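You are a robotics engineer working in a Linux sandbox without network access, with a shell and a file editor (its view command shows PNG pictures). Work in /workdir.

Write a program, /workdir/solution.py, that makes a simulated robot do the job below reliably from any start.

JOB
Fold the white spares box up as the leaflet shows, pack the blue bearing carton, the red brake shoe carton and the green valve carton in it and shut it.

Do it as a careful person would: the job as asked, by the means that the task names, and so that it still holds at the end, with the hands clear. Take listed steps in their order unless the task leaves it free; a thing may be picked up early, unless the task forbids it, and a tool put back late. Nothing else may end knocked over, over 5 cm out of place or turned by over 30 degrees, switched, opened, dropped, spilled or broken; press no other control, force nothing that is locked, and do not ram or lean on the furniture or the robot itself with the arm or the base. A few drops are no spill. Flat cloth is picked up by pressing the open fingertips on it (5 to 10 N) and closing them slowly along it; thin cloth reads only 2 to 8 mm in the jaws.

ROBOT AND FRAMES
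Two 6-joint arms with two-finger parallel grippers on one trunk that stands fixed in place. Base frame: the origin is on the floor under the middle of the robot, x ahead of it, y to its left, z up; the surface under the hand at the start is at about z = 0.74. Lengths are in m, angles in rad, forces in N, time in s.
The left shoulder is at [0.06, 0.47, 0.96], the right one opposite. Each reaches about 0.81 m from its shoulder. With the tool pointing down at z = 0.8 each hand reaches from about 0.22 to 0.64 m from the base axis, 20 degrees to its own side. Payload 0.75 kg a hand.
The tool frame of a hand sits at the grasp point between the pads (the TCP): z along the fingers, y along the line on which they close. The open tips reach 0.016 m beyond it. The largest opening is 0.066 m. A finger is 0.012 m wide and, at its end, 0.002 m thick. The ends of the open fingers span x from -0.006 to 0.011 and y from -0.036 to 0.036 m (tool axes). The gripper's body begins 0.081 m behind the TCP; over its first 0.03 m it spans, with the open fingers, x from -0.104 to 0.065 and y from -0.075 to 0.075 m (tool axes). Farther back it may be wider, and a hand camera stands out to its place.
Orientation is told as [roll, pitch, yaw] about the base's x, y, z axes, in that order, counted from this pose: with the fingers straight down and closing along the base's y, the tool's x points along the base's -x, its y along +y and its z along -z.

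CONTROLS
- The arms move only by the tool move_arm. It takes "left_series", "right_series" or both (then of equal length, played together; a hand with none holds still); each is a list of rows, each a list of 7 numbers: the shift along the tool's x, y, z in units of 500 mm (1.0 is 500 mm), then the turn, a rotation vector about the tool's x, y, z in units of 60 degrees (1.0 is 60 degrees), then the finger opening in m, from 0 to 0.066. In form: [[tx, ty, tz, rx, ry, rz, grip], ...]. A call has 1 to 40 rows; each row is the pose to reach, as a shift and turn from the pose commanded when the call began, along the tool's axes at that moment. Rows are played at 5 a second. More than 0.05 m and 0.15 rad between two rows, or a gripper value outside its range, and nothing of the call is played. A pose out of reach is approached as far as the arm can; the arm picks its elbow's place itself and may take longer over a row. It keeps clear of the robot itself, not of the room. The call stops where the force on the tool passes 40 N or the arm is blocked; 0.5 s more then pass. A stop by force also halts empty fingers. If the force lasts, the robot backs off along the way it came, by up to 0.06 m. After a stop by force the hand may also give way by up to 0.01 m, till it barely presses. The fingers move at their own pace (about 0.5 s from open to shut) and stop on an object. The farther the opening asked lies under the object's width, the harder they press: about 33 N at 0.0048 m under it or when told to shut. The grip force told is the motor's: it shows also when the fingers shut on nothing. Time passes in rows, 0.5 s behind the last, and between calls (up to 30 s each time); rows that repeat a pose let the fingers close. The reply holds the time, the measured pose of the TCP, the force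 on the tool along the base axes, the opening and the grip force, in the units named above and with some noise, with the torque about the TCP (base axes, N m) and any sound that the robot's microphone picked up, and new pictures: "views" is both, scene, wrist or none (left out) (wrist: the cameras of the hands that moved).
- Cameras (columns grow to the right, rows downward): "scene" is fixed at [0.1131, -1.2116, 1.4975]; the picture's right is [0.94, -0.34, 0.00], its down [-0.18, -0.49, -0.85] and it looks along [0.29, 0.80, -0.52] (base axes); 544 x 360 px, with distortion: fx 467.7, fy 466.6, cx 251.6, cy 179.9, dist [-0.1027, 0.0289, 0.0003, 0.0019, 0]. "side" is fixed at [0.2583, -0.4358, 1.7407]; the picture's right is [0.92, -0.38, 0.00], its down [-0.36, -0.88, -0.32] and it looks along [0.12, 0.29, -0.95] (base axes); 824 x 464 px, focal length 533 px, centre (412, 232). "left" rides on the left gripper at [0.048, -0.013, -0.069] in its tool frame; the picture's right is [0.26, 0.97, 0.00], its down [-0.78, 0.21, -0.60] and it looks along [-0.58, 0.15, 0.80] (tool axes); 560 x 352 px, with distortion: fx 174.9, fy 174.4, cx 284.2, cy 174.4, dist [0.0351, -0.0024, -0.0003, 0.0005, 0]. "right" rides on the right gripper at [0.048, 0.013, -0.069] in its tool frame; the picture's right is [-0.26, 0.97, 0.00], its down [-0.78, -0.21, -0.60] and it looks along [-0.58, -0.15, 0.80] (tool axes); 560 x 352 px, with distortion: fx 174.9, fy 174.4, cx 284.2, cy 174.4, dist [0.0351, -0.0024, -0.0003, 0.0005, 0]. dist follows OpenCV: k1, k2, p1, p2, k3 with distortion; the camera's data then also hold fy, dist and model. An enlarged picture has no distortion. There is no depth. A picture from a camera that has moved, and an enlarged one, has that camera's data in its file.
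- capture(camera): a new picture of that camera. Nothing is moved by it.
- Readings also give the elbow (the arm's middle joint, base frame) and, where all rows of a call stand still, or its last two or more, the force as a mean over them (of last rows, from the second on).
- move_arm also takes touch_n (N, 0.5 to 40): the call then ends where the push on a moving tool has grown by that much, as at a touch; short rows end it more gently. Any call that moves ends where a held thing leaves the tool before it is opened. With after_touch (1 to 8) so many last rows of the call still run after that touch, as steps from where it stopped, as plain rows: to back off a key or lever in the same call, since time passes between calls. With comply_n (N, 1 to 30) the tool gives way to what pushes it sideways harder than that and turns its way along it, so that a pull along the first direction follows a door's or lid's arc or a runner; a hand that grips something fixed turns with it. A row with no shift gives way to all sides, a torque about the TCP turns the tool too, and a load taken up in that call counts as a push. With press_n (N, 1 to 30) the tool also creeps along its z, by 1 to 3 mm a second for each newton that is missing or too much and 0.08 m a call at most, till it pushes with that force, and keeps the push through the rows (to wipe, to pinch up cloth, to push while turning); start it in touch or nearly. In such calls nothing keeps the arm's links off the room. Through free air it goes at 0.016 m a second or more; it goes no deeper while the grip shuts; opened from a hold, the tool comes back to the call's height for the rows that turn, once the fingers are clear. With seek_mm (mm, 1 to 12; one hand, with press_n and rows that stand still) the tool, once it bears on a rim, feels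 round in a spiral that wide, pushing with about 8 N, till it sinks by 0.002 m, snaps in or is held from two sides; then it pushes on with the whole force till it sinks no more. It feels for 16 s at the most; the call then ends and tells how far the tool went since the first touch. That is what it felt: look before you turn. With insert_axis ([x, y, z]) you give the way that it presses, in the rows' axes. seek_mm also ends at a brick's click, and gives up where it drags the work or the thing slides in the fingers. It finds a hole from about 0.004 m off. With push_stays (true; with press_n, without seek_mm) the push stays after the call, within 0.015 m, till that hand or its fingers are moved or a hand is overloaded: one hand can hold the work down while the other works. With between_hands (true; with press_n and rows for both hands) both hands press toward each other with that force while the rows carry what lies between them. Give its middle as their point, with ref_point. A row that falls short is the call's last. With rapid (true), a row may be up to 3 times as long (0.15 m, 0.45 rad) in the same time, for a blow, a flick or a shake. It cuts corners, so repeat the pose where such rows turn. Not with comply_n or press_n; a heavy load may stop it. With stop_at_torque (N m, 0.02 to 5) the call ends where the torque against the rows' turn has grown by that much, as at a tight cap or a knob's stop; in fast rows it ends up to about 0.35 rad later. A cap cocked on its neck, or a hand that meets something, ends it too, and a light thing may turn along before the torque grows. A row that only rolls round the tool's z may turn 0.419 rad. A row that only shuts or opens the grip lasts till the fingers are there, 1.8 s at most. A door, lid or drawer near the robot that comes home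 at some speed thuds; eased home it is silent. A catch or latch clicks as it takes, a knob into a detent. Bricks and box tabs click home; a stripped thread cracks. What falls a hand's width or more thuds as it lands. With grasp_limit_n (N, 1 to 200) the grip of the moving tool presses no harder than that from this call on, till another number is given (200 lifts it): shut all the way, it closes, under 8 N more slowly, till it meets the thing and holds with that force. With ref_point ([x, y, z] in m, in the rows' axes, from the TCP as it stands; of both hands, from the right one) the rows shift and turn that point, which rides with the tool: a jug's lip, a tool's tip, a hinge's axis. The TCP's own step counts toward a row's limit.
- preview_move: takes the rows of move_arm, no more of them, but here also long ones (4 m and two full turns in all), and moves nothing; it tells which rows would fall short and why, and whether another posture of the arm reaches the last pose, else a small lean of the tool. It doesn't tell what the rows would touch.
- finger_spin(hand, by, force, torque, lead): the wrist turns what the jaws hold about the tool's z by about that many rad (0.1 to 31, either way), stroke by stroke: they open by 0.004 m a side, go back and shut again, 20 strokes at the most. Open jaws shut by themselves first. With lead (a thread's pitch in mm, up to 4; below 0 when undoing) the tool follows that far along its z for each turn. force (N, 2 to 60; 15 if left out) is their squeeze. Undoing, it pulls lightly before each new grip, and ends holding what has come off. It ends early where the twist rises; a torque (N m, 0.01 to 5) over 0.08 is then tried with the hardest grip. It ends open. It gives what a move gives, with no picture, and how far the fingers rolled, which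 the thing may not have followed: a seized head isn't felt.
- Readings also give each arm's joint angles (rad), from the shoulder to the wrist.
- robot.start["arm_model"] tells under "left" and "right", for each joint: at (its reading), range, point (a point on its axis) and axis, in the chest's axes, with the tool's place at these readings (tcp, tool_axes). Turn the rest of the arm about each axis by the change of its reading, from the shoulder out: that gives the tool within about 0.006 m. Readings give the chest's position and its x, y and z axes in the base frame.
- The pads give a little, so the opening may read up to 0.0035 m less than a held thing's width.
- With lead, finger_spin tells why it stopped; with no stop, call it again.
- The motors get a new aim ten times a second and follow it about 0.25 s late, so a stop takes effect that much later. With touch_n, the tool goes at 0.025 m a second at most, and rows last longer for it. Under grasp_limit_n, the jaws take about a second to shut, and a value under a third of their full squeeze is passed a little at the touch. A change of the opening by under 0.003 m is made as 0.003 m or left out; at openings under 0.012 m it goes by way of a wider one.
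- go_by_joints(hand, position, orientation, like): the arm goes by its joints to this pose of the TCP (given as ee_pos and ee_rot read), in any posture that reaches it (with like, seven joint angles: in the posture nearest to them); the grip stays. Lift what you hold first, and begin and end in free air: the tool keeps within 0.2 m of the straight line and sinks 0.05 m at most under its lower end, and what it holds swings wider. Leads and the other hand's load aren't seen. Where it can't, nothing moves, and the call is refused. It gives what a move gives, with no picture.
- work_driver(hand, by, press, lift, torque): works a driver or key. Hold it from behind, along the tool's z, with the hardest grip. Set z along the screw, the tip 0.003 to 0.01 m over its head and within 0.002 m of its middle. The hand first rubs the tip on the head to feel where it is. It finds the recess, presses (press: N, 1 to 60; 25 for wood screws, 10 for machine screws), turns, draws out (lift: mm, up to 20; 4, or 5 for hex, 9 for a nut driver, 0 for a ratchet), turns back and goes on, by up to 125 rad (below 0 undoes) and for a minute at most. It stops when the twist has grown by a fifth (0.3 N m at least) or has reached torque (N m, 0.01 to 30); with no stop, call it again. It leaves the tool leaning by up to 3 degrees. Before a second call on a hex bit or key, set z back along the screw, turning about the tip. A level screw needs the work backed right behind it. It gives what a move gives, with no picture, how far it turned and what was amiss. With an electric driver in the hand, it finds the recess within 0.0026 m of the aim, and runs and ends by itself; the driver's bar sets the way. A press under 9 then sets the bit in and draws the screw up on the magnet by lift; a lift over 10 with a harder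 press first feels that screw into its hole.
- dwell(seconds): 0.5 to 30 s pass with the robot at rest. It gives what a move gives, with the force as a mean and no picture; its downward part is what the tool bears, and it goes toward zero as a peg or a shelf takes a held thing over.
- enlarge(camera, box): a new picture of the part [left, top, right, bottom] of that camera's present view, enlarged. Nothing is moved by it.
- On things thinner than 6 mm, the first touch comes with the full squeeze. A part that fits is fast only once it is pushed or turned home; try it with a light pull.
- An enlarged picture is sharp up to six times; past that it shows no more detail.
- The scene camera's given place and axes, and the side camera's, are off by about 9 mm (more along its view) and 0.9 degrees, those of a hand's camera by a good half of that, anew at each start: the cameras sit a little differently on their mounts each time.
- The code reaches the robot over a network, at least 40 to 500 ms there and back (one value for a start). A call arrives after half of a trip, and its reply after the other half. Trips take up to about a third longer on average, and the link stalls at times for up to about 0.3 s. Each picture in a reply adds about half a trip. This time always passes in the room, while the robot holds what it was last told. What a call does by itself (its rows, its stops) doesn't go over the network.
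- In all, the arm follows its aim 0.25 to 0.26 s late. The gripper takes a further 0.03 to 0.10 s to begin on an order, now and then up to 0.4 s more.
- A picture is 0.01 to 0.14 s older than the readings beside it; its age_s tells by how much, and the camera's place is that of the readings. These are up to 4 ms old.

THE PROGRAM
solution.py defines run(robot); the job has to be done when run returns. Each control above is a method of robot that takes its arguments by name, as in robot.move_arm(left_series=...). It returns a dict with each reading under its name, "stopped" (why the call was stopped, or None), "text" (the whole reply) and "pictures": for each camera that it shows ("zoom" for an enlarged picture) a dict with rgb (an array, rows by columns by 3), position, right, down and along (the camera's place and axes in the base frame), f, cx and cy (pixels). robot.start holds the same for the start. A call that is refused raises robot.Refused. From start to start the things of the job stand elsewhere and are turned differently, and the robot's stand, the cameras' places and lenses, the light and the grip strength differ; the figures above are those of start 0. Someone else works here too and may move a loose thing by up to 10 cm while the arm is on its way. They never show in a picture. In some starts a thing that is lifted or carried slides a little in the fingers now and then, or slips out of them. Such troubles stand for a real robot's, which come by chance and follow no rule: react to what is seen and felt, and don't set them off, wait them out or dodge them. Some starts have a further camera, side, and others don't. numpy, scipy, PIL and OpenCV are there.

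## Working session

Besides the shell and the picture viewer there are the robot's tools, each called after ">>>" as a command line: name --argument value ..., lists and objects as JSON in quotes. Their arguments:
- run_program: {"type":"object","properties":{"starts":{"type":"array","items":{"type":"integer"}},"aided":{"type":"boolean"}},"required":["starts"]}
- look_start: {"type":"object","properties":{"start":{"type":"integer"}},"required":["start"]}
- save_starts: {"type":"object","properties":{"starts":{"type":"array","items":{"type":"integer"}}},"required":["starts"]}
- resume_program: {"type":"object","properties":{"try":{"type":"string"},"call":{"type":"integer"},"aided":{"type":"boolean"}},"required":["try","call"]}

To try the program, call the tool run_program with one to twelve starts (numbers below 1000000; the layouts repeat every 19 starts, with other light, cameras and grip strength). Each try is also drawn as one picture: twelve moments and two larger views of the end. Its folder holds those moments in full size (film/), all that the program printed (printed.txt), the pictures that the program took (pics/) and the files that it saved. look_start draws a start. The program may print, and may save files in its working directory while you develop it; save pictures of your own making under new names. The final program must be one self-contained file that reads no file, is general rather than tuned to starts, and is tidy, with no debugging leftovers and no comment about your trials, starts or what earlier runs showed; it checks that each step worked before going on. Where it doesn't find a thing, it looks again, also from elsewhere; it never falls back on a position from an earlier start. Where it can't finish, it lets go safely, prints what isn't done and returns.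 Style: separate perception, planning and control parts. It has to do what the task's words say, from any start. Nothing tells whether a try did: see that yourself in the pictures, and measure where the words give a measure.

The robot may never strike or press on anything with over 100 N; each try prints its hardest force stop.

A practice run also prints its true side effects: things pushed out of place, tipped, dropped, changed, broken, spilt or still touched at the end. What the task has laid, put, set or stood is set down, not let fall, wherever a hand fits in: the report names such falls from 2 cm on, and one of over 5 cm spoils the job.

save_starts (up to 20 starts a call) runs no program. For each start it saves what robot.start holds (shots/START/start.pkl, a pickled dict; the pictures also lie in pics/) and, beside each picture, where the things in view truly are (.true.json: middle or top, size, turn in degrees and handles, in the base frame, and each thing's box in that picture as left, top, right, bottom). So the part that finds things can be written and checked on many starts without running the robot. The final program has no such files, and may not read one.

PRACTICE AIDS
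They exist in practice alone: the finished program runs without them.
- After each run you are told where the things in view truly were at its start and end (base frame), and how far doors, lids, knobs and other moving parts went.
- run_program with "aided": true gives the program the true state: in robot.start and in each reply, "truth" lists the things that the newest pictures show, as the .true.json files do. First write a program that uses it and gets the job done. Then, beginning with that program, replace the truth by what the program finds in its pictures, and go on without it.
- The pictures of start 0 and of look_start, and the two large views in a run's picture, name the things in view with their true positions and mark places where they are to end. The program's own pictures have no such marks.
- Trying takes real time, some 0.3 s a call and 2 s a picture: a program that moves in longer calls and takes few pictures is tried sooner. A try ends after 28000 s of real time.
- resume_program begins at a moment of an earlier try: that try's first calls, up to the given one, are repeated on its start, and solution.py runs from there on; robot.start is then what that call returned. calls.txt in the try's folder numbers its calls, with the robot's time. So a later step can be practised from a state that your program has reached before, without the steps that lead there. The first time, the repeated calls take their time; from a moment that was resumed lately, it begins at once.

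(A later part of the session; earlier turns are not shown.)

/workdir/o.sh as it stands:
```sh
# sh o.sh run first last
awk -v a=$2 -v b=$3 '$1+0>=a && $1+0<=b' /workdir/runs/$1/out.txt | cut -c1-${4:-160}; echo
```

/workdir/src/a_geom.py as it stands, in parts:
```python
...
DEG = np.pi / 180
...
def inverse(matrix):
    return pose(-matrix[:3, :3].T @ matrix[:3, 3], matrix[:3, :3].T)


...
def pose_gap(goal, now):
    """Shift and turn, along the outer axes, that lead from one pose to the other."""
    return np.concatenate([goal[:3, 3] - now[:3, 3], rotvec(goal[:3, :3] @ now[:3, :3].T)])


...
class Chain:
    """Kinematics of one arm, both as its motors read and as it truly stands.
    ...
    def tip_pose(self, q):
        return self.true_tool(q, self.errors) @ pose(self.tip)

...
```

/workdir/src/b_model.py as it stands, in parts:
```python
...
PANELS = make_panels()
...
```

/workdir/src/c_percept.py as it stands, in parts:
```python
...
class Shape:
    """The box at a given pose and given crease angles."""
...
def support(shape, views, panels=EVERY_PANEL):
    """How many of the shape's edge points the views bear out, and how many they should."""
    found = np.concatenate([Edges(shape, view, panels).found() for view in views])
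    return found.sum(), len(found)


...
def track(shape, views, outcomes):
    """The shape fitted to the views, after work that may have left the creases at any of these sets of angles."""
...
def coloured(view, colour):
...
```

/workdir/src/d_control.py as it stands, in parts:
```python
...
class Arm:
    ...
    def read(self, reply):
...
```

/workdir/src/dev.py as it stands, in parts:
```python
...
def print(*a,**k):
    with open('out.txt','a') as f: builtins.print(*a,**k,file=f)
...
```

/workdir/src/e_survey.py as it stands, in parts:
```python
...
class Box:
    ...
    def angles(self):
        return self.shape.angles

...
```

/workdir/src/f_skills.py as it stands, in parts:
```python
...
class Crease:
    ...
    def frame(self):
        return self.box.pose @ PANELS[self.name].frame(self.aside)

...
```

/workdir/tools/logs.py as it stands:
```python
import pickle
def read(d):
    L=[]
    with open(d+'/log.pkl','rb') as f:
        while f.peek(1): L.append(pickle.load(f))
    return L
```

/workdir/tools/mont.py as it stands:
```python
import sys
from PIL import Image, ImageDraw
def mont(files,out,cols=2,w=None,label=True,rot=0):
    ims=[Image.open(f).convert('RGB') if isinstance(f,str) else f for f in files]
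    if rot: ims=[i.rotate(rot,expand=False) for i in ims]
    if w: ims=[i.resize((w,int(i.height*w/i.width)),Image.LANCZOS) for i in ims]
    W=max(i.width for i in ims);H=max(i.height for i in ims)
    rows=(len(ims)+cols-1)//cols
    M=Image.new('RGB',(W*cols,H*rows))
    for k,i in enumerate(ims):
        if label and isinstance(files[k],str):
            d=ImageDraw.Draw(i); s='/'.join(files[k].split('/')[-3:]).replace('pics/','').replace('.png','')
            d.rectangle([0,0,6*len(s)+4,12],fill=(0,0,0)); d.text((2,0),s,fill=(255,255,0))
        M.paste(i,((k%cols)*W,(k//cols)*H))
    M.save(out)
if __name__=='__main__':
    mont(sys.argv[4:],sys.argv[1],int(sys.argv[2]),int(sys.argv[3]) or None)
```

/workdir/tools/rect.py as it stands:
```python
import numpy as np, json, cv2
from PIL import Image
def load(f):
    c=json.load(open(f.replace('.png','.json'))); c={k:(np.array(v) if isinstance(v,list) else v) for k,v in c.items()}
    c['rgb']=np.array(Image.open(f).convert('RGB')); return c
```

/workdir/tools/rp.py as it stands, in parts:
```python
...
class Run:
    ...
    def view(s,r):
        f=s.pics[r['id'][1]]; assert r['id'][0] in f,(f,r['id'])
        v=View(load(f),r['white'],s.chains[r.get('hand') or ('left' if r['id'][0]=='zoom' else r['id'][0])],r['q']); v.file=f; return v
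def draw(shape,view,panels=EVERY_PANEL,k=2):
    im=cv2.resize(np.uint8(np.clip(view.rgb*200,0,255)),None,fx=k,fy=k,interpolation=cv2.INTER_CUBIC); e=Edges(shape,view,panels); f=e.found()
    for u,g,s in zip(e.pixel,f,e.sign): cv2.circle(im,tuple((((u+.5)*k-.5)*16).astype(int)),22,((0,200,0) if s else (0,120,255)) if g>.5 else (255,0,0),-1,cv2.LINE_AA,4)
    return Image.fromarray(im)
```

```bash
cd /workdir && cat > /tmp/a.py <<'EOF'
exec(open('/workdir/tools/rp.py').read())
ims=[]
R=Run('/workdir/runs/051_start18'); L=[l for l in R.looks if l['n']==554][0]
vs=[R.view(v) for v in L['views']]; tr=Shape(L['B'],{**L['guess'][1],**L['ang']})
print([support(tr,[v]) for v in vs]); ims+=[draw(tr,v,k=1) for v in vs]
for l in R.looks[-6:]:
    vs=[R.view(v) for v in l['views']];sh=track(Shape(*l['guess']),vs,l['worked']); print(pose_gap(l['guess'][0],l['B']).round(3),pose_gap(sh.pose,l['B']).round(3),support(sh,vs),sh.angles['back']/DEG,sh.angles['lid']/DEG)
R=Run('/workdir/runs/051_start7'); c=[c for c in R.cartons if c['n']==572][0]; v=R.view(c['view']); ims+=[v.file,Image.fromarray(np.uint8(np.dstack([coloured(v,'red'),v.white>0.17,v.clear==0])*200))]
mont(ims,'/workdir/v/a.png',3,560)
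EOF
python3 /tmp/a.py; sh o.sh 051_start7 354 367;  sh o.sh 051_start7 378 384; sh o.sh 051_start7 399 406; sh o.sh 051_start7 127 139; sh o.sh 051_start5 312 324
```

```text
[(np.float64(144.0), 247), (np.float64(89.2485414492352), 112), (np.float64(69.0), 106), (np.float64(58.13163933935758), 76)]
[ 0.003 -0.017  0.     0.     0.     0.068] [ 0.002 -0.01   0.     0.     0.    -0.004] (np.float64(167.25021210672656), 315) 61.431784880618814 2.802745607735573
[ 0.024 -0.192  0.     0.     0.    -1.078] [ 0.026 -0.181  0.     0.     0.    -1.18 ] (np.float64(30.77254649256868), 176) 84.9923483216345 67.20815265605856
[ 0.003 -0.017  0.     0.     0.     0.068] [ 0.002 -0.008  0.     0.     0.    -0.001] (np.float64(216.51970266597522), 411) 57.277522365469395 6.545383484999259
[ 0.357 -0.099  0.     0.     0.    -1.183] [ 0.354 -0.097  0.     0.     0.    -1.279] (np.float64(42.233149872187646), 609) 32.39714498082574 7.101253379787917
[ 0.003 -0.017  0.     0.     0.     0.07 ] [ 0.003 -0.019  0.     0.     0.    -0.001] (np.float64(263.9753234599133), 522) 62.382257757764094 5.366371517379394
[ 0.354 -0.096  0.     0.     0.    -1.182] [ 0.368 -0.102  0.     0.     0.    -1.67 ] (np.float64(162.79770089664814), 576) 85.88856895537698 96.0
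354 t775 r(-128 -225 57) e(-0 1 0) g65.5/0
356 t778 r(-117 -224 7) e(1 2 2) g38.5/0
357 t780 r(-99 -223 25) e(2 3 2) g2.1/23 box 0.436 -0.117 -5.0 tilt 2 nw 76
358 t781 r(-99 -223 25) e(2 3 2) g2.1/23 box 0.436 -0.116 -4.8 tilt 2
359 t782 r(-98 -223 25) e(3 3 3) g6.5/23 box 0.451 -0.116 -2.5 nw 44
360 t785 r(-86 -223 21) e(-6 3 8) g0.0/18 box 0.474 -0.119 -3.2 nw 29 STOP stopped in row 9 (right hand): the held thing left the tool; the commanded pose is no
361 t786 l(-175 396 269) e(0 0 -1) g65.5/0 r(-81 -226 15) e(-1 0 2) g0.0/18 nw 23
363 t799 r(-103 -227 103) e(-0 -1 1) g40.0/0 box 0.471 -0.122 -4.2 nw 30
367  LOOK False 69/376 err(-35.4 6.9 -1.1) top 83/79 nw 32/30
367  LOOK True 339/361 err(0.6 1.2 -0.1) top 83/79 nw 30/30

379 t829 r(-117 -223 6) e(2 3 1) g39.0/0
380 t830 r(-100 -223 27) e(2 3 2) g2.1/23 nw 77
381 t832 r(-99 -222 27) e(2 4 3) g2.1/23 box 0.426 -0.121 -6.0 tilt 1
382 t833 r(-99 -223 27) e(2 3 3) g5.7/23 box 0.438 -0.120 -3.4 nw 47
383 t836 r(-85 -223 23) e(-7 3 8) g0.0/18 box 0.465 -0.124 -4.2 nw 32 STOP stopped in row 9 (right hand): the held thing left the tool; the commanded pose is no
384 t837 l(-173 398 269) e(-1 0 -1) g65.5/0 r(-79 -225 16) e(-1 1 2) g0.0/18 nw 26

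399  LOOK True 400/407 err(0.4 1.0 0.0) top 83/79
400 t877 r(-126 -224 58) e(1 2 1) g66.0/0
402 t880 r(-117 -223 5) e(1 3 0) g39.0/0
403 t881 r(-113 -221 8) e(-12 5 -14) g24.2/0 nw 42 STOP stopped in row 2 (right hand): the force on the tool passed its limit at 40 N (the readings are from aft
404 t882 r(-112 -221 8) e(0 -0 -0) g36.1/0
405 t884 r(-124 -224 74) e(-3 -2 -2) g48.1/0
406 t886 r(-152 -246 131) e(-4 -3 -3) g60.1/0

127 t239 r(140 -31 52) e(0 -1 -2) g66.0/0
129 t241 r(132 -29 5) e(0 1 -0) g43.9/0
130 t243 r(107 -28 34) e(0 2 0) g2.1/23 box 0.387 -0.245 0.8 fs 77
131 t244 r(107 -28 34) e(-0 2 1) g2.1/23
132 t245 r(107 -29 34) e(0 1 1) g0.0/18 box 0.352 -0.248 0.8 fs 37
133 t249 r(77 -30 20) e(3 -0 1) g0.0/19
135 t268 r(104 -29 99) e(-0 1 -2) g40.0/0
139  LOOK False 44/366 err(39.3 4.1 0.3) fs 23/36 ffe -1/0 fbe -1/0
139  LOOK True 310/319 err(-0.4 -0.1 -0.1) fs 38/36 ffe -1/0 fbe -1/0

312 t674 r(-119 -226 51) e(1 -0 1) g60.5/0
314 t677 r(-121 -227 -0) e(-2 -1 -2) g60.5/0
315 t678 r(-116 -227 0) e(-1 -1 -2) g49.3/10
316 t681 r(-109 -226 18) e(-2 -0 -1) g45.4/10 F39 nw 58
317 t682 r(-108 -225 19) e(11 1 -81) g47.5/0 box 0.440 -0.115 -6.8 nw 25 STOP stopped in row 2 (right hand): the force on the tool passed its limit at 43 N (the
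318 t683 r(-111 -225 23) e(-3 0 3) g58.3/0
319 t685 r(-79 -226 79) e(-2 -1 0) g65.9/0 box 0.465 -0.122 -6.9
320 t686 r(-106 -247 139) e(-3 -3 0) g65.9/0
324  LOOK False 101/403 err(-28.0 5.2 0.3) top 83/79 nw 6/25
324  LOOK True 354/360 err(0.5 0.4 0.1) top 83/79 nw 25/25
```

View /workdir/v/a.png

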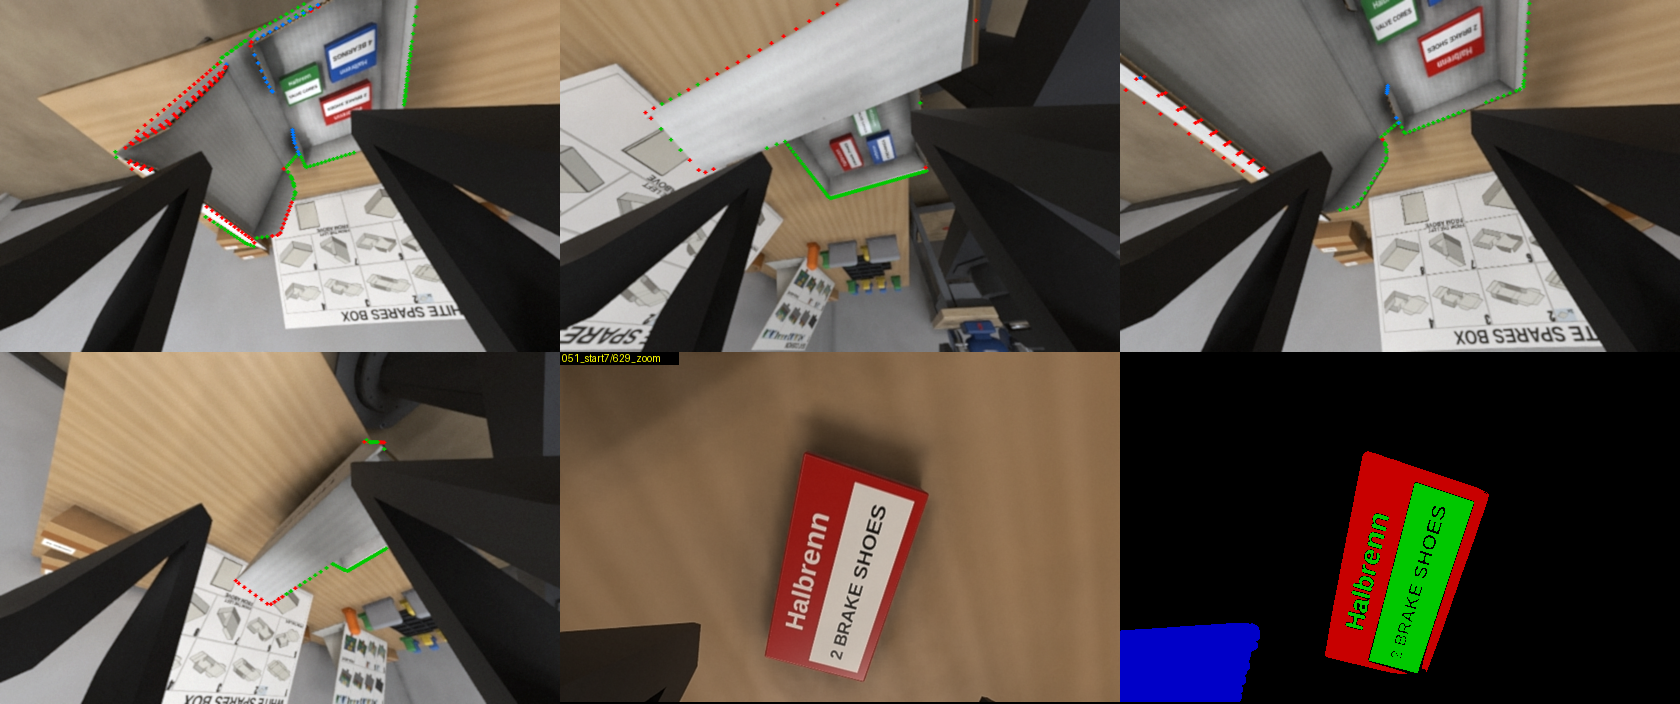

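```bash
cd /workdir && sh o.sh 051_start4 72 77 130; sh o.sh 051_start4 96 126 130 | grep -v LOOK; sh o.sh 051_start6 63 68 130; sh o.sh 051_start2 180 186 190; sh o.sh 051_start4 228 250 220;  sh o.sh 051_start4 374 392 240
```

```text
72 t103 l(0 165 42) e(0 -1 -4) g0.0/21 r(-2 -108 44) e(-2 2 1) g0.0/21
74 t105 l(-2 167 4) e(-2 1 2) g0.0/21 r(-2 -108 1) e(-2 2 -0) g0.0/21 F22
75 t107 l(29 148 4) e(-14 2 2) g0.4/1 r(-14 -124 1) e(-0 -1 0) g0.0/21 box 0.409 -0.233 6.1 STOP stopped in row 4 (left hand): the
76 t108 l(28 148 5) e(-1 -0 0) g12.4/0
77 t110 l(14 178 66) e(-4 3 1) g24.4/0

96 t142 r(-130 -34 51) e(-2 -4 1) g66.0/0
98 t145 r(-132 -36 -1) e(-4 -6 -3) g66.0/0
99 t146 r(-129 -35 -1) e(-5 -5 -3) g52.4/10
100 t148 r(-120 -33 9) e(-8 -3 -11) g38.8/0 STOP stopped in row 5 (right hand): the held thing left the tool; the commanded pose i
101 t150 l(-76 544 269) e(0 -0 -1) g66.0/0 r(-116 -33 15) e(-3 -3 -5) g35.6/0 F30 box 0.411 -0.235 2.8
102 t154 r(-128 -31 99) e(-0 -1 -1) g66.0/0 box 0.422 -0.231 2.2
107 t163 r(-127 -33 53) e(0 -3 3) g66.0/0
109 t167 r(-129 -29 -1) e(-2 1 -3) g65.6/0 F24
110 t168 r(-126 -29 -1) e(-2 1 -3) g55.6/10 F23
111 t170 r(-120 -26 18) e(-6 4 -3) g53.6/0 box 0.426 -0.229 1.7 ns 17 STOP stopped in row 8 (right hand): the force on the tool pa
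112 t171 r(-122 -25 21) e(-2 0 3) g64.0/0
113 t173 r(-95 -27 80) e(-2 -2 -1) g65.6/0 box 0.428 -0.228 1.7
114 t175 r(-121 -50 141) e(-3 -4 1) g65.6/0
119 t185 r(-130 -31 50) e(-3 -1 0) g65.6/0
120 t186 r(-127 -30 50) e(1 -0 -0) g65.6/0
122 t189 r(-129 -34 -1) e(-1 -4 -3) g65.6/0
123 t190 r(-123 -34 -1) e(-0 -4 -3) g53.6/10 F28
124 t192 r(-113 -32 19) e(-0 -2 -1) g48.8/10 F40 box 0.431 -0.226 1.4 ns 68
125 t193 r(-114 -32 21) e(13 -2 -79) g52.0/0 ns 63 STOP stopped in row 2 (right hand): the force on the tool passed its limit at 4
126 t194 r(-116 -31 25) e(-2 1 4) g62.4/0 ns 31

63 t85 l(-0 170 42) e(-0 4 -3) g0.0/25 r(-4 -110 39) e(-4 -0 -4) g0.0/26
64 t86 l(-0 165 45) e(-0 -1 0) g0.0/26 r(-1 -109 41) e(-1 1 -2) g0.0/26
66 t89 l(0 164 4) e(0 -2 1) g0.0/26 r(-3 -111 2) e(-3 -0 1) g0.0/25
67 t90 l(14 134 4) e(-13 12 2) g0.3/1 r(-32 -134 4) e(12 12 3) g0.0/25 box 0.407 -0.221 6.7 STOP stopped in row 4 (left hand): the
68 t91 l(13 134 4) e(-0 1 -0) g12.2/0

183  LOOK True 312/344 err(-0.2 -0.9 -0.2) ffe -8/-8
184 t389 l(-32 169 28) e(-2 3 -5) g54.9/0 r(115 125 107) e(3 2 26) g66.0/0
185 t390 l(-29 164 34) e(1 -2 1) g54.9/0 r(121 130 128) e(9 6 47) g66.0/0 STOP stopped in row 1 (right hand): the force on the tool passed its limit at 40 N (the readings are from after the
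186 t391 l(-29 164 34) e(1 -0 1) g65.7/0

228 t462 l(59 163 29) e(-1 -3 -3) g55.2/0 r(-104 122 81) e(2 -2 -0) g66.0/0
230 t465 l(58 164 4) e(-2 -2 2) g55.2/0 r(-106 122 60) e(3 -2 -1) g40.0/0
231 t468 r(-98 121 29) e(-15 84 -3) g2.0/27 ns 87 nfe 7 right hand out of reach, approached as far as the arm canrow 8 (row 8: the arm would meet the other arm; short by 0.007 m and 0.122 rad)
232 t469 l(57 164 4) e(-1 -0 0) g64.4/0 left hand out of reach, approached as far as the arm canrow 1 (row 1: the arm would meet the other arm; short by 0.015 m and 0.035 rad)
233 t470 l(57 164 4) e(17 -23 -61) g64.4/0 left hand out of reach, approached as far as the arm canrow 1 (row 1: the arm would meet the other arm; short by 0.025 m and 0.017 rad)
234 t471 l(57 164 4) e(18 -24 -60) g64.4/0 left hand out of reach, approached as far as the arm canrow 1 (row 1: the arm would meet the other arm; short by 0.024 m and 0.017 rad)
235 t472 r(-95 121 30) e(2 0 1) g14.0/1 nfe 4 right hand out of reach, approached as far as the arm canrow 1 (row 1: the arm would meet the other arm; short by 0.004 m and 0.017 rad)
236 t474 r(-98 124 99) e(-1 2 -1) g26.0/0 ns 83 nfe 1
237 t476 r(-118 101 158) e(-2 1 -1) g38.0/0
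238 t479 box 0.405 -0.200 4.1
241  LOOK True 302/322 err(0.7 0.4 -0.0) nfe 53/1
242 t485 r(102 -7 76) e(-5 3 -5) g66.0/0
243 t486 r(109 -8 84) e(3 2 3) g66.0/0
245 t488 r(104 -10 15) e(2 -0 -1) g2.0/27 box 0.407 -0.199 3.9
246 t492 r(110 -9 100) e(2 1 -1) g40.0/0 box 0.416 -0.232 0.0
250  LOOK True 356/404 err(1.3 0.3 -0.2) nfe 53/1

374 t761 r(40 -113 32) e(-0 2 2) g60.0/0
375 t764 r(40 -113 2) e(-0 2 -1) g59.6/0 F25
376 t766 l(40 122 104) e(-0 1 -1) g66.0/0
378 t768 l(40 95 41) e(-0 1 -0) g66.0/0
379 t770 l(39 50 68) e(-1 -4 4) g66.0/0 box 0.386 -0.085 10.3 tilt 2 back 2 front 90
380 t772 l(39 58 61) e(-1 -4 1) g50.4/1 box 0.386 -0.086 10.5 tilt 2
381 t774 l(40 60 43) e(-0 -2 -4) g42.8/0 back -0 top 4 inner 108
382 t776 l(39 64 31) e(-1 -2 2) g33.6/4 top 16 inner 117
383 t778 l(39 69 28) e(-1 -4 6) g24.0/25 top 27 inner 120
384 t780 l(39 74 28) e(-1 -4 8) g13.6/26 top 41 inner 125
385 t781 l(39 75 28) e(-1 -3 8) g10.4/18 top 49
386 t784 box 0.386 -0.086 10.3 tilt 1 top 57 fs 88 inner 122
387 t788 r(-76 56 82) e(-1 -21 7) g0.0/22 box 0.389 -0.084 10.5 ns 88 top 59 right hand out of reach, approached as far as the arm canrow 17 (row 17: the arm would meet the other arm; short by 0.018 m and 0.0 rad)
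388 t789 l(42 81 28) e(0 3 0) g20.0/1 box 0.388 -0.077 10.5 top 44 inner 113
389 t791 l(47 90 84) e(5 9 -14) g32.0/0 box 0.388 -0.071 10.2 ns 83 front 52 top 30 inner 80 ffe 88
390 t792 l(45 96 82) e(11 -21 -62) g44.0/0 F22 STOP stopped in row 2 (left hand): the force on the tool passed its limit at 40 N (the readings are from after the 
391 t793 r(-73 61 86) e(-0 -0 -0) g12.0/0
392 t795 r(-79 59 155) e(-0 -2 -1) g24.0/0
```

```bash
cd /workdir && cat > tools/bites.py <<'EOF'
exec(open('/workdir/tools/rp.py').read())
import logs,collections
T=collections.defaultdict(list)
for d in sys.argv[1:]:
    R=Run(d); L=logs.read(d); ch=R.chains['right']
    for i,e in enumerate(L):
        if e['kw'].get('grasp_limit_n',99)<20 and 'right_series' in e['kw'] and 'left_series' not in e['kw']:
            lk=[l for l in R.looks if l['n']>e['n']][0]; w=lk['worked']; name=next(iter(w if isinstance(w,dict) else w[0]))
            F=inverse(R.gauge@e['B']@PANELS[name].frame()); a0=L[i-2]['ang'].get(name,0)/DEG
            def st(e):
                r=e['reply']; q=np.array(r['right_joint angles'])[Chain.JOINTS]; t=F@ch.tip_pose(e['arms']['right']['q']); g=r['right_opening']; c=t[:3,1]*np.sign(t[0,1])
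                p=(t[:3,3]-c*g/2)*1000; f=F[:3,:3]@r['right_wrist_force']
                return '(%5.1f %4.1f) t%5.1f g%4.1f F%3.0f %3.0f'%(p[0],p[2],np.arcsin(c[2])/DEG,g*1000,f[0],f[2])
            if a0<2: T[name].append('%-11s %d %s | %s | %s -> %3.0f %3.0f'%(d[5:],e['n'],st(L[i-1]),st(e),st(L[i+1]),L[i+1]['ang'].get(name,0)/DEG,lk['ang'].get(name,0)/DEG))
for k,v in T.items(): print(k); print('\n'.join(v))
EOF
python3 tools/bites.py runs/051*
```

```text
near side
051_start11 85 ( -5.1 -0.1) t -2.5 g66.1 F -0  16 | ( -4.1 -0.1) t -2.2 g55.4 F  2  16 | ( -5.3  1.1) t 43.8 g52.6 F 14  29 ->  49  20
051_start17 67 ( -7.1 -0.7) t -2.5 g65.7 F  0  16 | ( -5.5 -1.0) t -2.1 g56.4 F  8  22 | ( -6.7  0.2) t 43.6 g53.1 F 14  29 ->  49  20
051_start18 75 ( -7.6 -0.3) t -2.5 g66.0 F  2  16 | ( -7.4 -0.4) t -2.3 g57.6 F  6  18 | ( -7.7  1.0) t 42.8 g44.8 F 13  22 ->   8   8
051_start2  76 ( -5.2 -0.6) t -2.4 g65.4 F -0  16 | ( -2.9 -0.8) t -2.0 g55.2 F  7  13 | ( -5.7  0.9) t 43.6 g51.5 F 15  29 ->  48  18
051_start4  99 ( -4.7 -1.7) t -1.9 g66.0 F -0  13 | ( -1.0 -1.6) t -1.8 g52.4 F  6   9 | ( -1.0 -0.1) t 23.4 g38.8 F -1   5 ->   0   0
051_start4  110 ( -6.8 -1.2) t -2.5 g65.6 F -1  24 | ( -4.4 -1.7) t -2.1 g55.6 F  9  20 | ( -4.7  0.8) t 35.7 g53.6 F -5   3 ->  17  17
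051_start5  75 ( -6.7 -0.6) t -2.4 g65.9 F  2  20 | ( -5.9 -0.6) t -2.2 g56.9 F  9  20 | ( -6.5  1.0) t 43.7 g53.3 F 16  32 ->  50  20
051_start6  90 ( -4.7  0.2) t -2.3 g65.5 F  8  28 | ( -4.8 -0.0) t -2.1 g56.0 F 10  25 | ( -4.7  1.0) t 35.3 g52.2 F -3   5 ->  16  16
051_start7  84 ( -6.1 -0.3) t -2.5 g65.0 F -2  24 | ( -5.1 -0.1) t -2.1 g56.7 F  9  18 | ( -5.1  0.8) t 43.8 g53.3 F 19  32 ->  51  21
far side
051_start11 107 ( -8.9 -0.9) t -2.5 g65.5 F -4  23 | ( -7.5 -0.7) t -2.3 g59.8 F 15  10 | ( -8.6  1.5) t 42.5 g46.3 F -3  21 ->  12  12
051_start17 89 ( -7.3 -2.8) t -2.7 g65.7 F  7  22 | ( -7.8 -2.5) t -2.5 g61.1 F  5   7 | ( -6.7  0.5) t 42.3 g47.2 F -0  16 ->   7   7
051_start18 116 ( -8.2 -1.4) t -2.9 g64.8 F -2  22 | ( -6.8 -1.5) t -2.3 g60.2 F  6   7 | ( -6.0  0.9) t 42.4 g46.8 F -3  21 ->   5   5
051_start2  130 ( -6.0 -2.5) t -2.7 g65.7 F  3  22 | ( -6.9 -1.9) t -2.5 g59.2 F  8   8 | ( -4.9 -0.5) t 42.1 g45.9 F  1  18 ->   0   0
051_start2  140 ( -7.1 -1.9) t -2.7 g65.7 F -2  20 | ( -6.3 -1.8) t -2.5 g58.9 F 13   9 | ( -6.2 -0.5) t 42.0 g46.5 F -4  22 ->   3   3
051_start4  158 ( -7.9 -1.5) t -2.6 g65.6 F -4  22 | ( -6.8 -1.2) t -2.5 g59.6 F 16   9 | ( -7.1 -0.2) t 42.4 g45.6 F -2  22 ->   8   8
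051_start5  100 ( -9.2 -1.3) t -2.6 g65.5 F -7  22 | ( -8.0 -1.4) t -2.5 g60.8 F 13   8 | ( -8.0  0.9) t 42.2 g46.8 F -2  21 ->   9   9
051_start6  126 (-10.0 -0.9) t -2.7 g65.5 F-12  22 | ( -9.2 -0.7) t -2.5 g61.8 F  7   7 | (-10.6  1.3) t 42.3 g49.0 F -1  17 ->   3   3
051_start7  110 ( -7.8 -0.5) t -2.6 g65.5 F -7  23 | ( -6.4 -0.7) t -2.3 g59.5 F 16   9 | ( -7.3  1.7) t 42.3 g45.0 F  2  22 ->   6   6
inner
051_start11 183 ( -8.1 -1.4) t -2.8 g65.3 F -2  21 | ( -7.8 -1.5) t -2.8 g58.1 F 12   8 | ( -4.3  0.9) t 43.1 g52.7 F  2  23 ->  29   8
051_start18 192 (-10.1 -1.3) t -3.0 g65.0 F  2  21 | ( -7.7 -1.5) t -2.8 g58.0 F 12   8 | ( -7.3 -0.1) t 43.1 g52.8 F -1  23 ->  39  14
051_start4  278 ( -6.7 -1.8) t -2.6 g65.6 F  6  19 | ( -6.3 -1.6) t -2.6 g57.6 F  7   9 | ( -2.8  0.2) t 42.9 g45.2 F -5  24 ->   1   1
051_start4  288 ( -7.5 -1.5) t -2.9 g65.2 F -5  20 | ( -3.7 -1.6) t -2.7 g54.8 F  6   6 | ( -2.7  0.9) t 43.3 g48.0 F -3  25 ->  42  15
051_start5  177 (-10.5 -1.4) t -2.8 g65.5 F -4  22 | ( -8.3 -1.9) t -2.6 g59.0 F 11   6 | ( -7.4  0.5) t 43.2 g51.8 F -3  22 ->  40  14
051_start6  213 (-10.4 -1.1) t -2.9 g65.5 F -7  22 | ( -8.6 -1.3) t -2.6 g59.4 F  6   7 | ( -8.1  0.3) t 42.7 g45.5 F -3  21 ->  -0  -0
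051_start6  223 (-11.8 -1.0) t -2.9 g65.3 F-12  25 | (-10.0 -1.2) t -2.5 g60.6 F  4   7 | ( -7.5 -0.0) t 43.0 g49.6 F -0  20 ->   0   0
051_start6  233 ( -9.1 -0.9) t -2.9 g65.0 F -6  22 | ( -7.9 -1.1) t -2.8 g58.6 F  2   6 | ( -6.7  0.1) t 43.3 g52.5 F -2  25 ->  40  15
051_start7  209 ( -9.8 -1.1) t -2.9 g64.2 F -0  24 | ( -7.5 -1.4) t -2.5 g58.5 F 13   8 | ( -6.0  0.5) t 43.1 g52.3 F  3  21 ->  40  15
front
051_start11 224 ( -0.6 -0.9) t -2.8 g65.5 F -1  20 | (  1.8 -1.2) t -2.7 g58.7 F 10   7 | (  0.5  2.0) t 43.2 g56.7 F -1  23 ->  45  23
051_start18 233 (  4.1 -1.4) t -2.6 g65.6 F  4  20 | (  4.1 -1.2) t -2.8 g56.8 F  3   7 | (  2.8  3.4) t 42.8 g54.2 F -1  25 ->  44  23
051_start4  337 (  1.1 -1.6) t -2.8 g65.6 F -5  21 | (  2.9 -1.6) t -2.7 g58.4 F  7   6 | (  2.4  1.2) t 42.9 g57.2 F -2  24 ->  45  23
051_start5  218 (  1.5 -1.5) t -2.6 g65.5 F -7  19 | (  3.8 -1.3) t -2.4 g57.2 F 10   6 | (  2.1  2.7) t 43.2 g55.1 F -4  27 ->  45  23
051_start6  274 (  1.0 -0.9) t -2.8 g65.8 F -9  20 | (  3.4 -0.8) t -2.5 g57.7 F  5   6 | (  2.5  2.9) t 43.3 g55.4 F -4  24 ->  45  23
051_start7  251 (  2.2 -1.3) t -2.7 g65.3 F  4  23 | (  4.0 -1.1) t -2.6 g56.9 F 10   9 | (  2.9  2.3) t 43.0 g56.2 F -0  24 ->  45  23
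near wing
051_start11 332 ( -7.6  0.1) t -2.5 g60.8 F  1  22 | ( -7.1  0.0) t -2.2 g50.4 F  2  17 | ( -5.0  1.2) t 43.4 g35.6 F 14  23 ->  15  14
051_start18 349 ( -8.5 -0.2) t -2.1 g60.8 F  2  22 | ( -8.0 -0.3) t -1.8 g49.6 F  5  20 | ( -6.2  0.9) t 43.6 g36.8 F 12  27 ->   5   5
051_start5  305 ( -6.9 -0.3) t -2.4 g59.8 F -2  19 | ( -5.6 -0.5) t -2.0 g49.7 F  7  15 | ( -4.1  1.1) t 43.2 g34.6 F 13  22 ->   6   6
051_start6  369 ( -6.8  0.5) t -2.4 g60.9 F  0  14 | ( -5.2  0.3) t -2.0 g49.3 F  5  13 | ( -4.5  1.5) t 43.2 g34.2 F 13  25 ->   0   0
051_start6  379 ( -5.7  0.4) t -2.2 g59.7 F  2  21 | ( -5.3  0.5) t -2.1 g49.3 F  6  15 | ( -4.8  1.4) t 43.2 g36.0 F 14  25 ->   6   6
051_start7  337 ( -7.8 -0.2) t -2.3 g60.1 F -0  17 | ( -6.0 -0.2) t -2.0 g49.4 F  7  15 | ( -5.2  0.6) t 43.4 g36.9 F 14  25 ->  16  16
far wing
051_start11 372 (-11.0 -0.5) t -2.8 g60.1 F -6  24 | ( -9.0 -0.3) t -2.4 g52.9 F  9   8 | ( -5.3  2.5) t 42.8 g42.1 F 10  17 ->  48  20
051_start18 389 (-10.6 -1.2) t -2.8 g60.4 F -4  23 | (-10.0 -1.0) t -2.5 g54.8 F  6  10 | ( -9.7  1.2) t 42.3 g43.6 F -2  27 ->   8   8
051_start5  349 (-11.1 -0.9) t -2.9 g59.4 F -0  22 | (-10.0 -1.1) t -2.6 g54.4 F 11   6 | (-10.7  1.1) t 41.6 g41.4 F -0  22 ->   8   8
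051_start6  413 ( -9.6 -0.5) t -2.7 g60.6 F  7  25 | ( -9.5 -0.1) t -2.5 g53.1 F  3  10 | ( -8.8  1.4) t 42.1 g39.7 F -4  26 ->   5   5
051_start7  428 ( -9.8 -0.3) t -2.6 g59.8 F  2  25 | ( -9.0 -0.3) t -2.3 g53.0 F  9  10 | ( -9.8  1.6) t 42.0 g39.5 F -1  26 ->   4   4
flap
051_start11 394 (-12.5  0.2) t -2.9 g60.7 F -1  25 | ( -7.9 -0.0) t -2.7 g53.8 F  7  24 | ( -6.6  1.2) t 43.5 g47.5 F 10  31 ->  55  24
051_start18 421 (-14.4 -0.1) t -2.8 g60.4 F  0  18 | (-10.7 -0.3) t -2.8 g54.2 F  4  20 | ( -8.2  1.3) t 43.3 g47.4 F  9  29 ->  54  24
051_start5  381 (-12.7 -0.2) t -2.6 g60.8 F  0  20 | ( -9.7 -0.5) t -2.5 g52.6 F  5  17 | ( -7.7  1.1) t 43.5 g47.5 F 11  30 ->  55  24
051_start6  455 (-11.3  0.7) t -2.7 g60.9 F  0  24 | ( -6.3  0.3) t -2.6 g51.9 F  6  21 | ( -4.8  1.8) t 43.5 g45.8 F 11  32 ->  52  22
051_start7  471 (-11.3  0.1) t -2.5 g61.1 F -0  19 | ( -9.3  0.1) t -2.5 g52.8 F  6  16 | ( -6.7  1.8) t 43.3 g47.3 F 11  32 ->  54  23
```

```bash
cd /workdir && ls && wc -l src/*.py && cat b.sh && cat src/a_geom.py src/b_model.py
```

```text
__pycache__
b.sh
exp
o.sh
old
out.txt
pics
runs
shots
solution.py
src
start0
tools
v
z.sh
   166 src/a_geom.py
    92 src/b_model.py
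    58 src/base0.py
   384 src/c_percept.py
     3 src/cal_s0.py
   186 src/d_control.py
   107 src/dev.py
    82 src/dev0.py
    54 src/dev1.py
    54 src/e_a_plan.py
   154 src/e_survey.py
   410 src/f_skills.py
   122 src/g_job.py
     3 src/res.py
  1875 total
cd /workdir; rm -f v/*.png; cat src/[a-z]_*.py src/dev.py $@ > solution.py; python3 -m py_compile solution.py
"""Fold the white spares box, pack the three cartons into it and shut it."""
import contextlib
import copy
import itertools
import re

import cv2
import numpy as np
from scipy.optimize import least_squares

# ======================================================================================
# Geometry
# ======================================================================================

EX, EY, EZ = np.eye(3)
HANDS = ("left", "right")
MM = 0.001
DEG = np.pi / 180
OPEN = 0.066
TABLE = 0.74


class Trouble(Exception):
    """A step cannot be carried out."""


def unit(v):
    v = np.asarray(v, float)
    return v / np.linalg.norm(v)


def ray(angle):
    return np.array([np.cos(angle), np.sin(angle)])


def cross(a, b):
    return a[..., [1, 2, 0]] * b[..., [2, 0, 1]] - a[..., [2, 0, 1]] * b[..., [1, 2, 0]]


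def rot(vector):
    """Rotation matrix of a rotation vector."""
    return cv2.Rodrigues(np.asarray(vector, float))[0]


def rotvec(matrix):
    skew = np.array([matrix[2, 1] - matrix[1, 2], matrix[0, 2] - matrix[2, 0], matrix[1, 0] - matrix[0, 1]]) / 2
    if np.trace(matrix) > 2.9999:
        return skew
    return cv2.Rodrigues(np.ascontiguousarray(matrix))[0].ravel()


def pose(position=(0, 0, 0), rotation=None):
    matrix = np.eye(4)
    matrix[:3, 3] = position
    if rotation is not None:
        matrix[:3, :3] = rotation
    return matrix


def inverse(matrix):
    return pose(-matrix[:3, :3].T @ matrix[:3, 3], matrix[:3, :3].T)


def apply(matrix, points):
    return np.asarray(points, float) @ matrix[:3, :3].T + matrix[:3, 3]


def turn_about(point, vector):
    """The motion that turns by a rotation vector about a point."""
    rotation = rot(vector)
    return pose(point - rotation @ point, rotation)


def pose_gap(goal, now):
    """Shift and turn, along the outer axes, that lead from one pose to the other."""
    return np.concatenate([goal[:3, 3] - now[:3, 3], rotvec(goal[:3, :3] @ now[:3, :3].T)])


def nudged(matrix, gap):
    return pose(matrix[:3, 3] + gap[:3], rot(gap[3:]) @ matrix[:3, :3])


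def orthonormal(matrix):
    u, _, v = np.linalg.svd(matrix)
    return u @ v


def tool_axes(along, closing):
    """Tool orientation from the direction of the fingers and, roughly, the line they close on."""
    z = unit(along)
    y = unit(closing - z * (z @ closing))
    return np.column_stack([cross(y, z), y, z])


def wrap(angle):
    return (angle + np.pi) % (2 * np.pi) - np.pi


class Chain:
    """Kinematics of one arm, both as its motors read and as it truly stands.

    The true pose is that of the tip frame: tool axes, midway between the ends of the fingers.
    `errors` holds joint offsets, sag under gravity, the shift and turn of the foot, and the
    shift and turn of the camera on its mount.
    """

    JOINTS = [0, 1, 3, 4, 5, 6]
    TIP = np.array([0.0025, 0.0, 0.016])
    CORNERS = np.array([[0.0046, -0.0338, 0.0], [0.0046, 0.0338, 0.0]])
    SPREAD = np.r_[[0.04] * 6, [1e-6, 0.002, 0.004, 0.01, 0.01, 1e-6], [0.005] * 3, [0.01] * 3, [0.006] * 3, [0.01] * 3]

    def __init__(self, model, chest, mount):
        self.mount = mount
        self.rest = np.array(model["at"])[self.JOINTS]
        self.limits = np.array(model["range"])[self.JOINTS]
        self.points = apply(chest, np.array(model["point"])[self.JOINTS])
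        self.axes = np.array([unit(chest[:3, :3] @ a) for a in np.array(model["axis"])[self.JOINTS]])
        self.tool = chest @ pose(model["tcp"], orthonormal(np.array(model["tool_axes"]).T))
        self.errors = np.zeros(len(self.SPREAD))
        self.tip = self.TIP.copy()

    def links(self, q):
        """Tool pose as read, with a point on each joint's axis and that axis."""
        rotation, shift = np.eye(3), np.zeros(3)
        points, axes = np.empty((6, 3)), np.empty((6, 3))
        for j, change in enumerate(q - self.rest):
            points[j], axes[j] = rotation @ self.points[j] + shift, rotation @ self.axes[j]
            rotation = rotation @ rot(self.axes[j] * change)
            shift = points[j] - rotation @ self.points[j]
        return pose(shift, rotation) @ self.tool, points, axes

    def load(self, q):
        """Torque of gravity on each joint."""
        tool, points, axes = self.links(q)
        masses = ((0.8, (points[1] + points[2]) / 2, 2), (0.8, (points[2] + points[4]) / 2, 3),
                  (1.0, apply(tool, [0, 0, -0.12]), 6))
        torque = np.zeros(6)
        for mass, centre, borne_by in masses:
            lever = centre - points[:borne_by]
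            torque[:borne_by] += 9.8 * mass * (axes[:borne_by, 1] * lever[:, 0] - axes[:borne_by, 0] * lever[:, 1])
        return torque

    def true_tool(self, q, errors, load=None):
        load = self.load(q) if load is None else load
        foot = pose(errors[12:15]) @ turn_about(self.points[0], errors[15:18])
        return foot @ self.links(q + errors[:6] + errors[6:12] * load)[0]

    def camera_pose(self, q, errors, load=None):
        return self.true_tool(q, errors, load) @ nudged(self.mount, errors[18:])

    def tip_pose(self, q):
        return self.true_tool(q, self.errors) @ pose(self.tip)

    def solve(self, goal, q):
        """Joint readings near q at which the tip frame truly is at the goal, and the miss left."""
        for _ in range(25):
            now = self.tip_pose(q)
            gap = pose_gap(goal, now)
            miss = np.linalg.norm(gap[:3]) + 0.1 * np.linalg.norm(gap[3:])
            if miss < 1e-4:
                break
            _, points, axes = self.links(q)
            jacobian = np.vstack([cross(axes, now[:3, 3] - points).T, axes.T])
            step = np.linalg.solve(jacobian.T @ jacobian + 2e-5 * np.eye(6), jacobian.T @ gap)
            q = np.clip(q + step / max(1.0, abs(step).max() / 0.5), *self.limits.T)
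        return q, miss


# ======================================================================================
# The box and the cartons
# ======================================================================================
# Box frame: origin on the table under the middle of the base, y toward the front wall, z up.
# The "near" side is that of negative x. Panels are drawn as they lie in the flat blank, in mm.

CARD = 2.7 * MM
RIM = 56 * MM


class Panel:
    """A stiff panel: its parent, a point on its crease, the way it extends from there, its outline."""

    def __init__(self, parent, crease, outward, outline):
        self.parent = parent
        self.crease = np.array([*np.multiply(crease, MM), CARD / 2])
        self.outward = np.array([*outward, 0.0])
        self.outline = np.array([[x * MM, y * MM, CARD / 2] for x, y in outline])
        if np.sum(cross(self.outline, np.roll(self.outline, -1, 0))[:, 2]) < 0:
            self.outline = self.outline[::-1]
        self.length = np.max((self.outline - self.crease) @ self.outward)

    def frame(self, aside=0.0):
        """Crease frame in the flat blank: x outward, z up, moved along the box's x or y by `aside`."""
        along = cross(EZ, self.outward)
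        return pose(self.crease + aside * abs(along), np.column_stack([self.outward, along, EZ]))


def make_panels():
    def mirrored(half):
        return half + [(-x, y) for x, y in half[::-1]]

    panels = {
        "base": Panel(None, (0, 0), (0, 1), mirrored([(101.5, -81.5), (101.5, 81.5)])),
        "front": Panel("base", (0, 81.5), (0, 1), mirrored([(102.2, 81.5), (102.2, 134.5)])),
        "top": Panel("front", (0, 134.5), (0, 1), mirrored([(98, 134.5), (98, 141.3)])),
        "inner": Panel("top", (0, 141.3), (0, 1), mirrored([(98, 141.3), (95.2, 191)])),
        "back": Panel("base", (0, -81.5), (0, -1), mirrored([(100.7, -134.9), (100.7, -81.5)])),
        "lid": Panel("back", (0, -134.9), (0, -1), mirrored([(97.2, -287.7), (97.2, -134.9)])),
        "flap": Panel("lid", (0, -287.7), (0, -1), mirrored([(80.7, -332.3), (92, -287.7)])),
    }
    side = [(101.5, -78.4), (153.5, -78.4), (153.5, 78.4), (101.5, 78.4)]
    ear = [(104, 78.3), (151.5, 78.3), (151.5, 117.5), (141.7, 137), (104, 137)]
    wing = [(97.2, -140.5), (105.2, -141.8), (113.9, -147.2), (123, -157.7), (132.4, -171.8), (141.6, -189.6),
            (141.6, -262.7), (97.2, -280.3)]
    for name, s in (("near", -1), ("far", 1)):
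        panels[name + " side"] = Panel("base", (101.5 * s, 0), (s, 0), [(x * s, y) for x, y in side])
        for end, e in (("front", 1), ("back", -1)):
            panels[f"{name} {end} ear"] = Panel(name + " side", (128 * s, 78.3 * e), (0, e),
                                                [(x * s, y * e) for x, y in ear])
        panels[name + " wing"] = Panel("lid", (97.2 * s, -226), (s, 0), [(x * s, y) for x, y in wing])
    return panels


PANELS = make_panels()


def lineage(name):
    """A panel and those that it hangs on."""
    return [name] + (lineage(PANELS[name].parent) if PANELS[name].parent else [])


def folded(name, angles):
    """The motion that takes a panel from the flat blank to its place at these crease angles."""
    panel = PANELS[name]
    if panel.parent is None:
        return np.eye(4)
    return folded(panel.parent, angles) @ turn_about(panel.crease, cross(panel.outward, EZ) * angles.get(name, 0.0))


def slope(name, angles):
    """How far a panel has turned in all, where its crease and those it hangs on are parallel."""
    return sum(angles[each] for each in lineage(name))


def rest_angle(bend):
    """Where a crease springs back to from a bend that was held for a while."""
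    return 0.63 * (bend - 7.5 * DEG)


CARTONS = {"green": (0.055, 0.040, 0.018), "blue": (0.060, 0.045, 0.018), "red": (0.075, 0.045, 0.018)}


class Carton:
    """A carton as it rests: the pose of the middle of its underside, and its size along that pose's axes."""

    def __init__(self, x, y, yaw, size):
        self.pose, self.size = pose([x, y, TABLE], rot(EZ * yaw)), np.array(size)
        self.spot = self.pose[:3, 3]
        self.corners = apply(self.pose, np.array(list(itertools.product((-0.5, 0.5), (-0.5, 0.5), (0, 1)))) * size)
```

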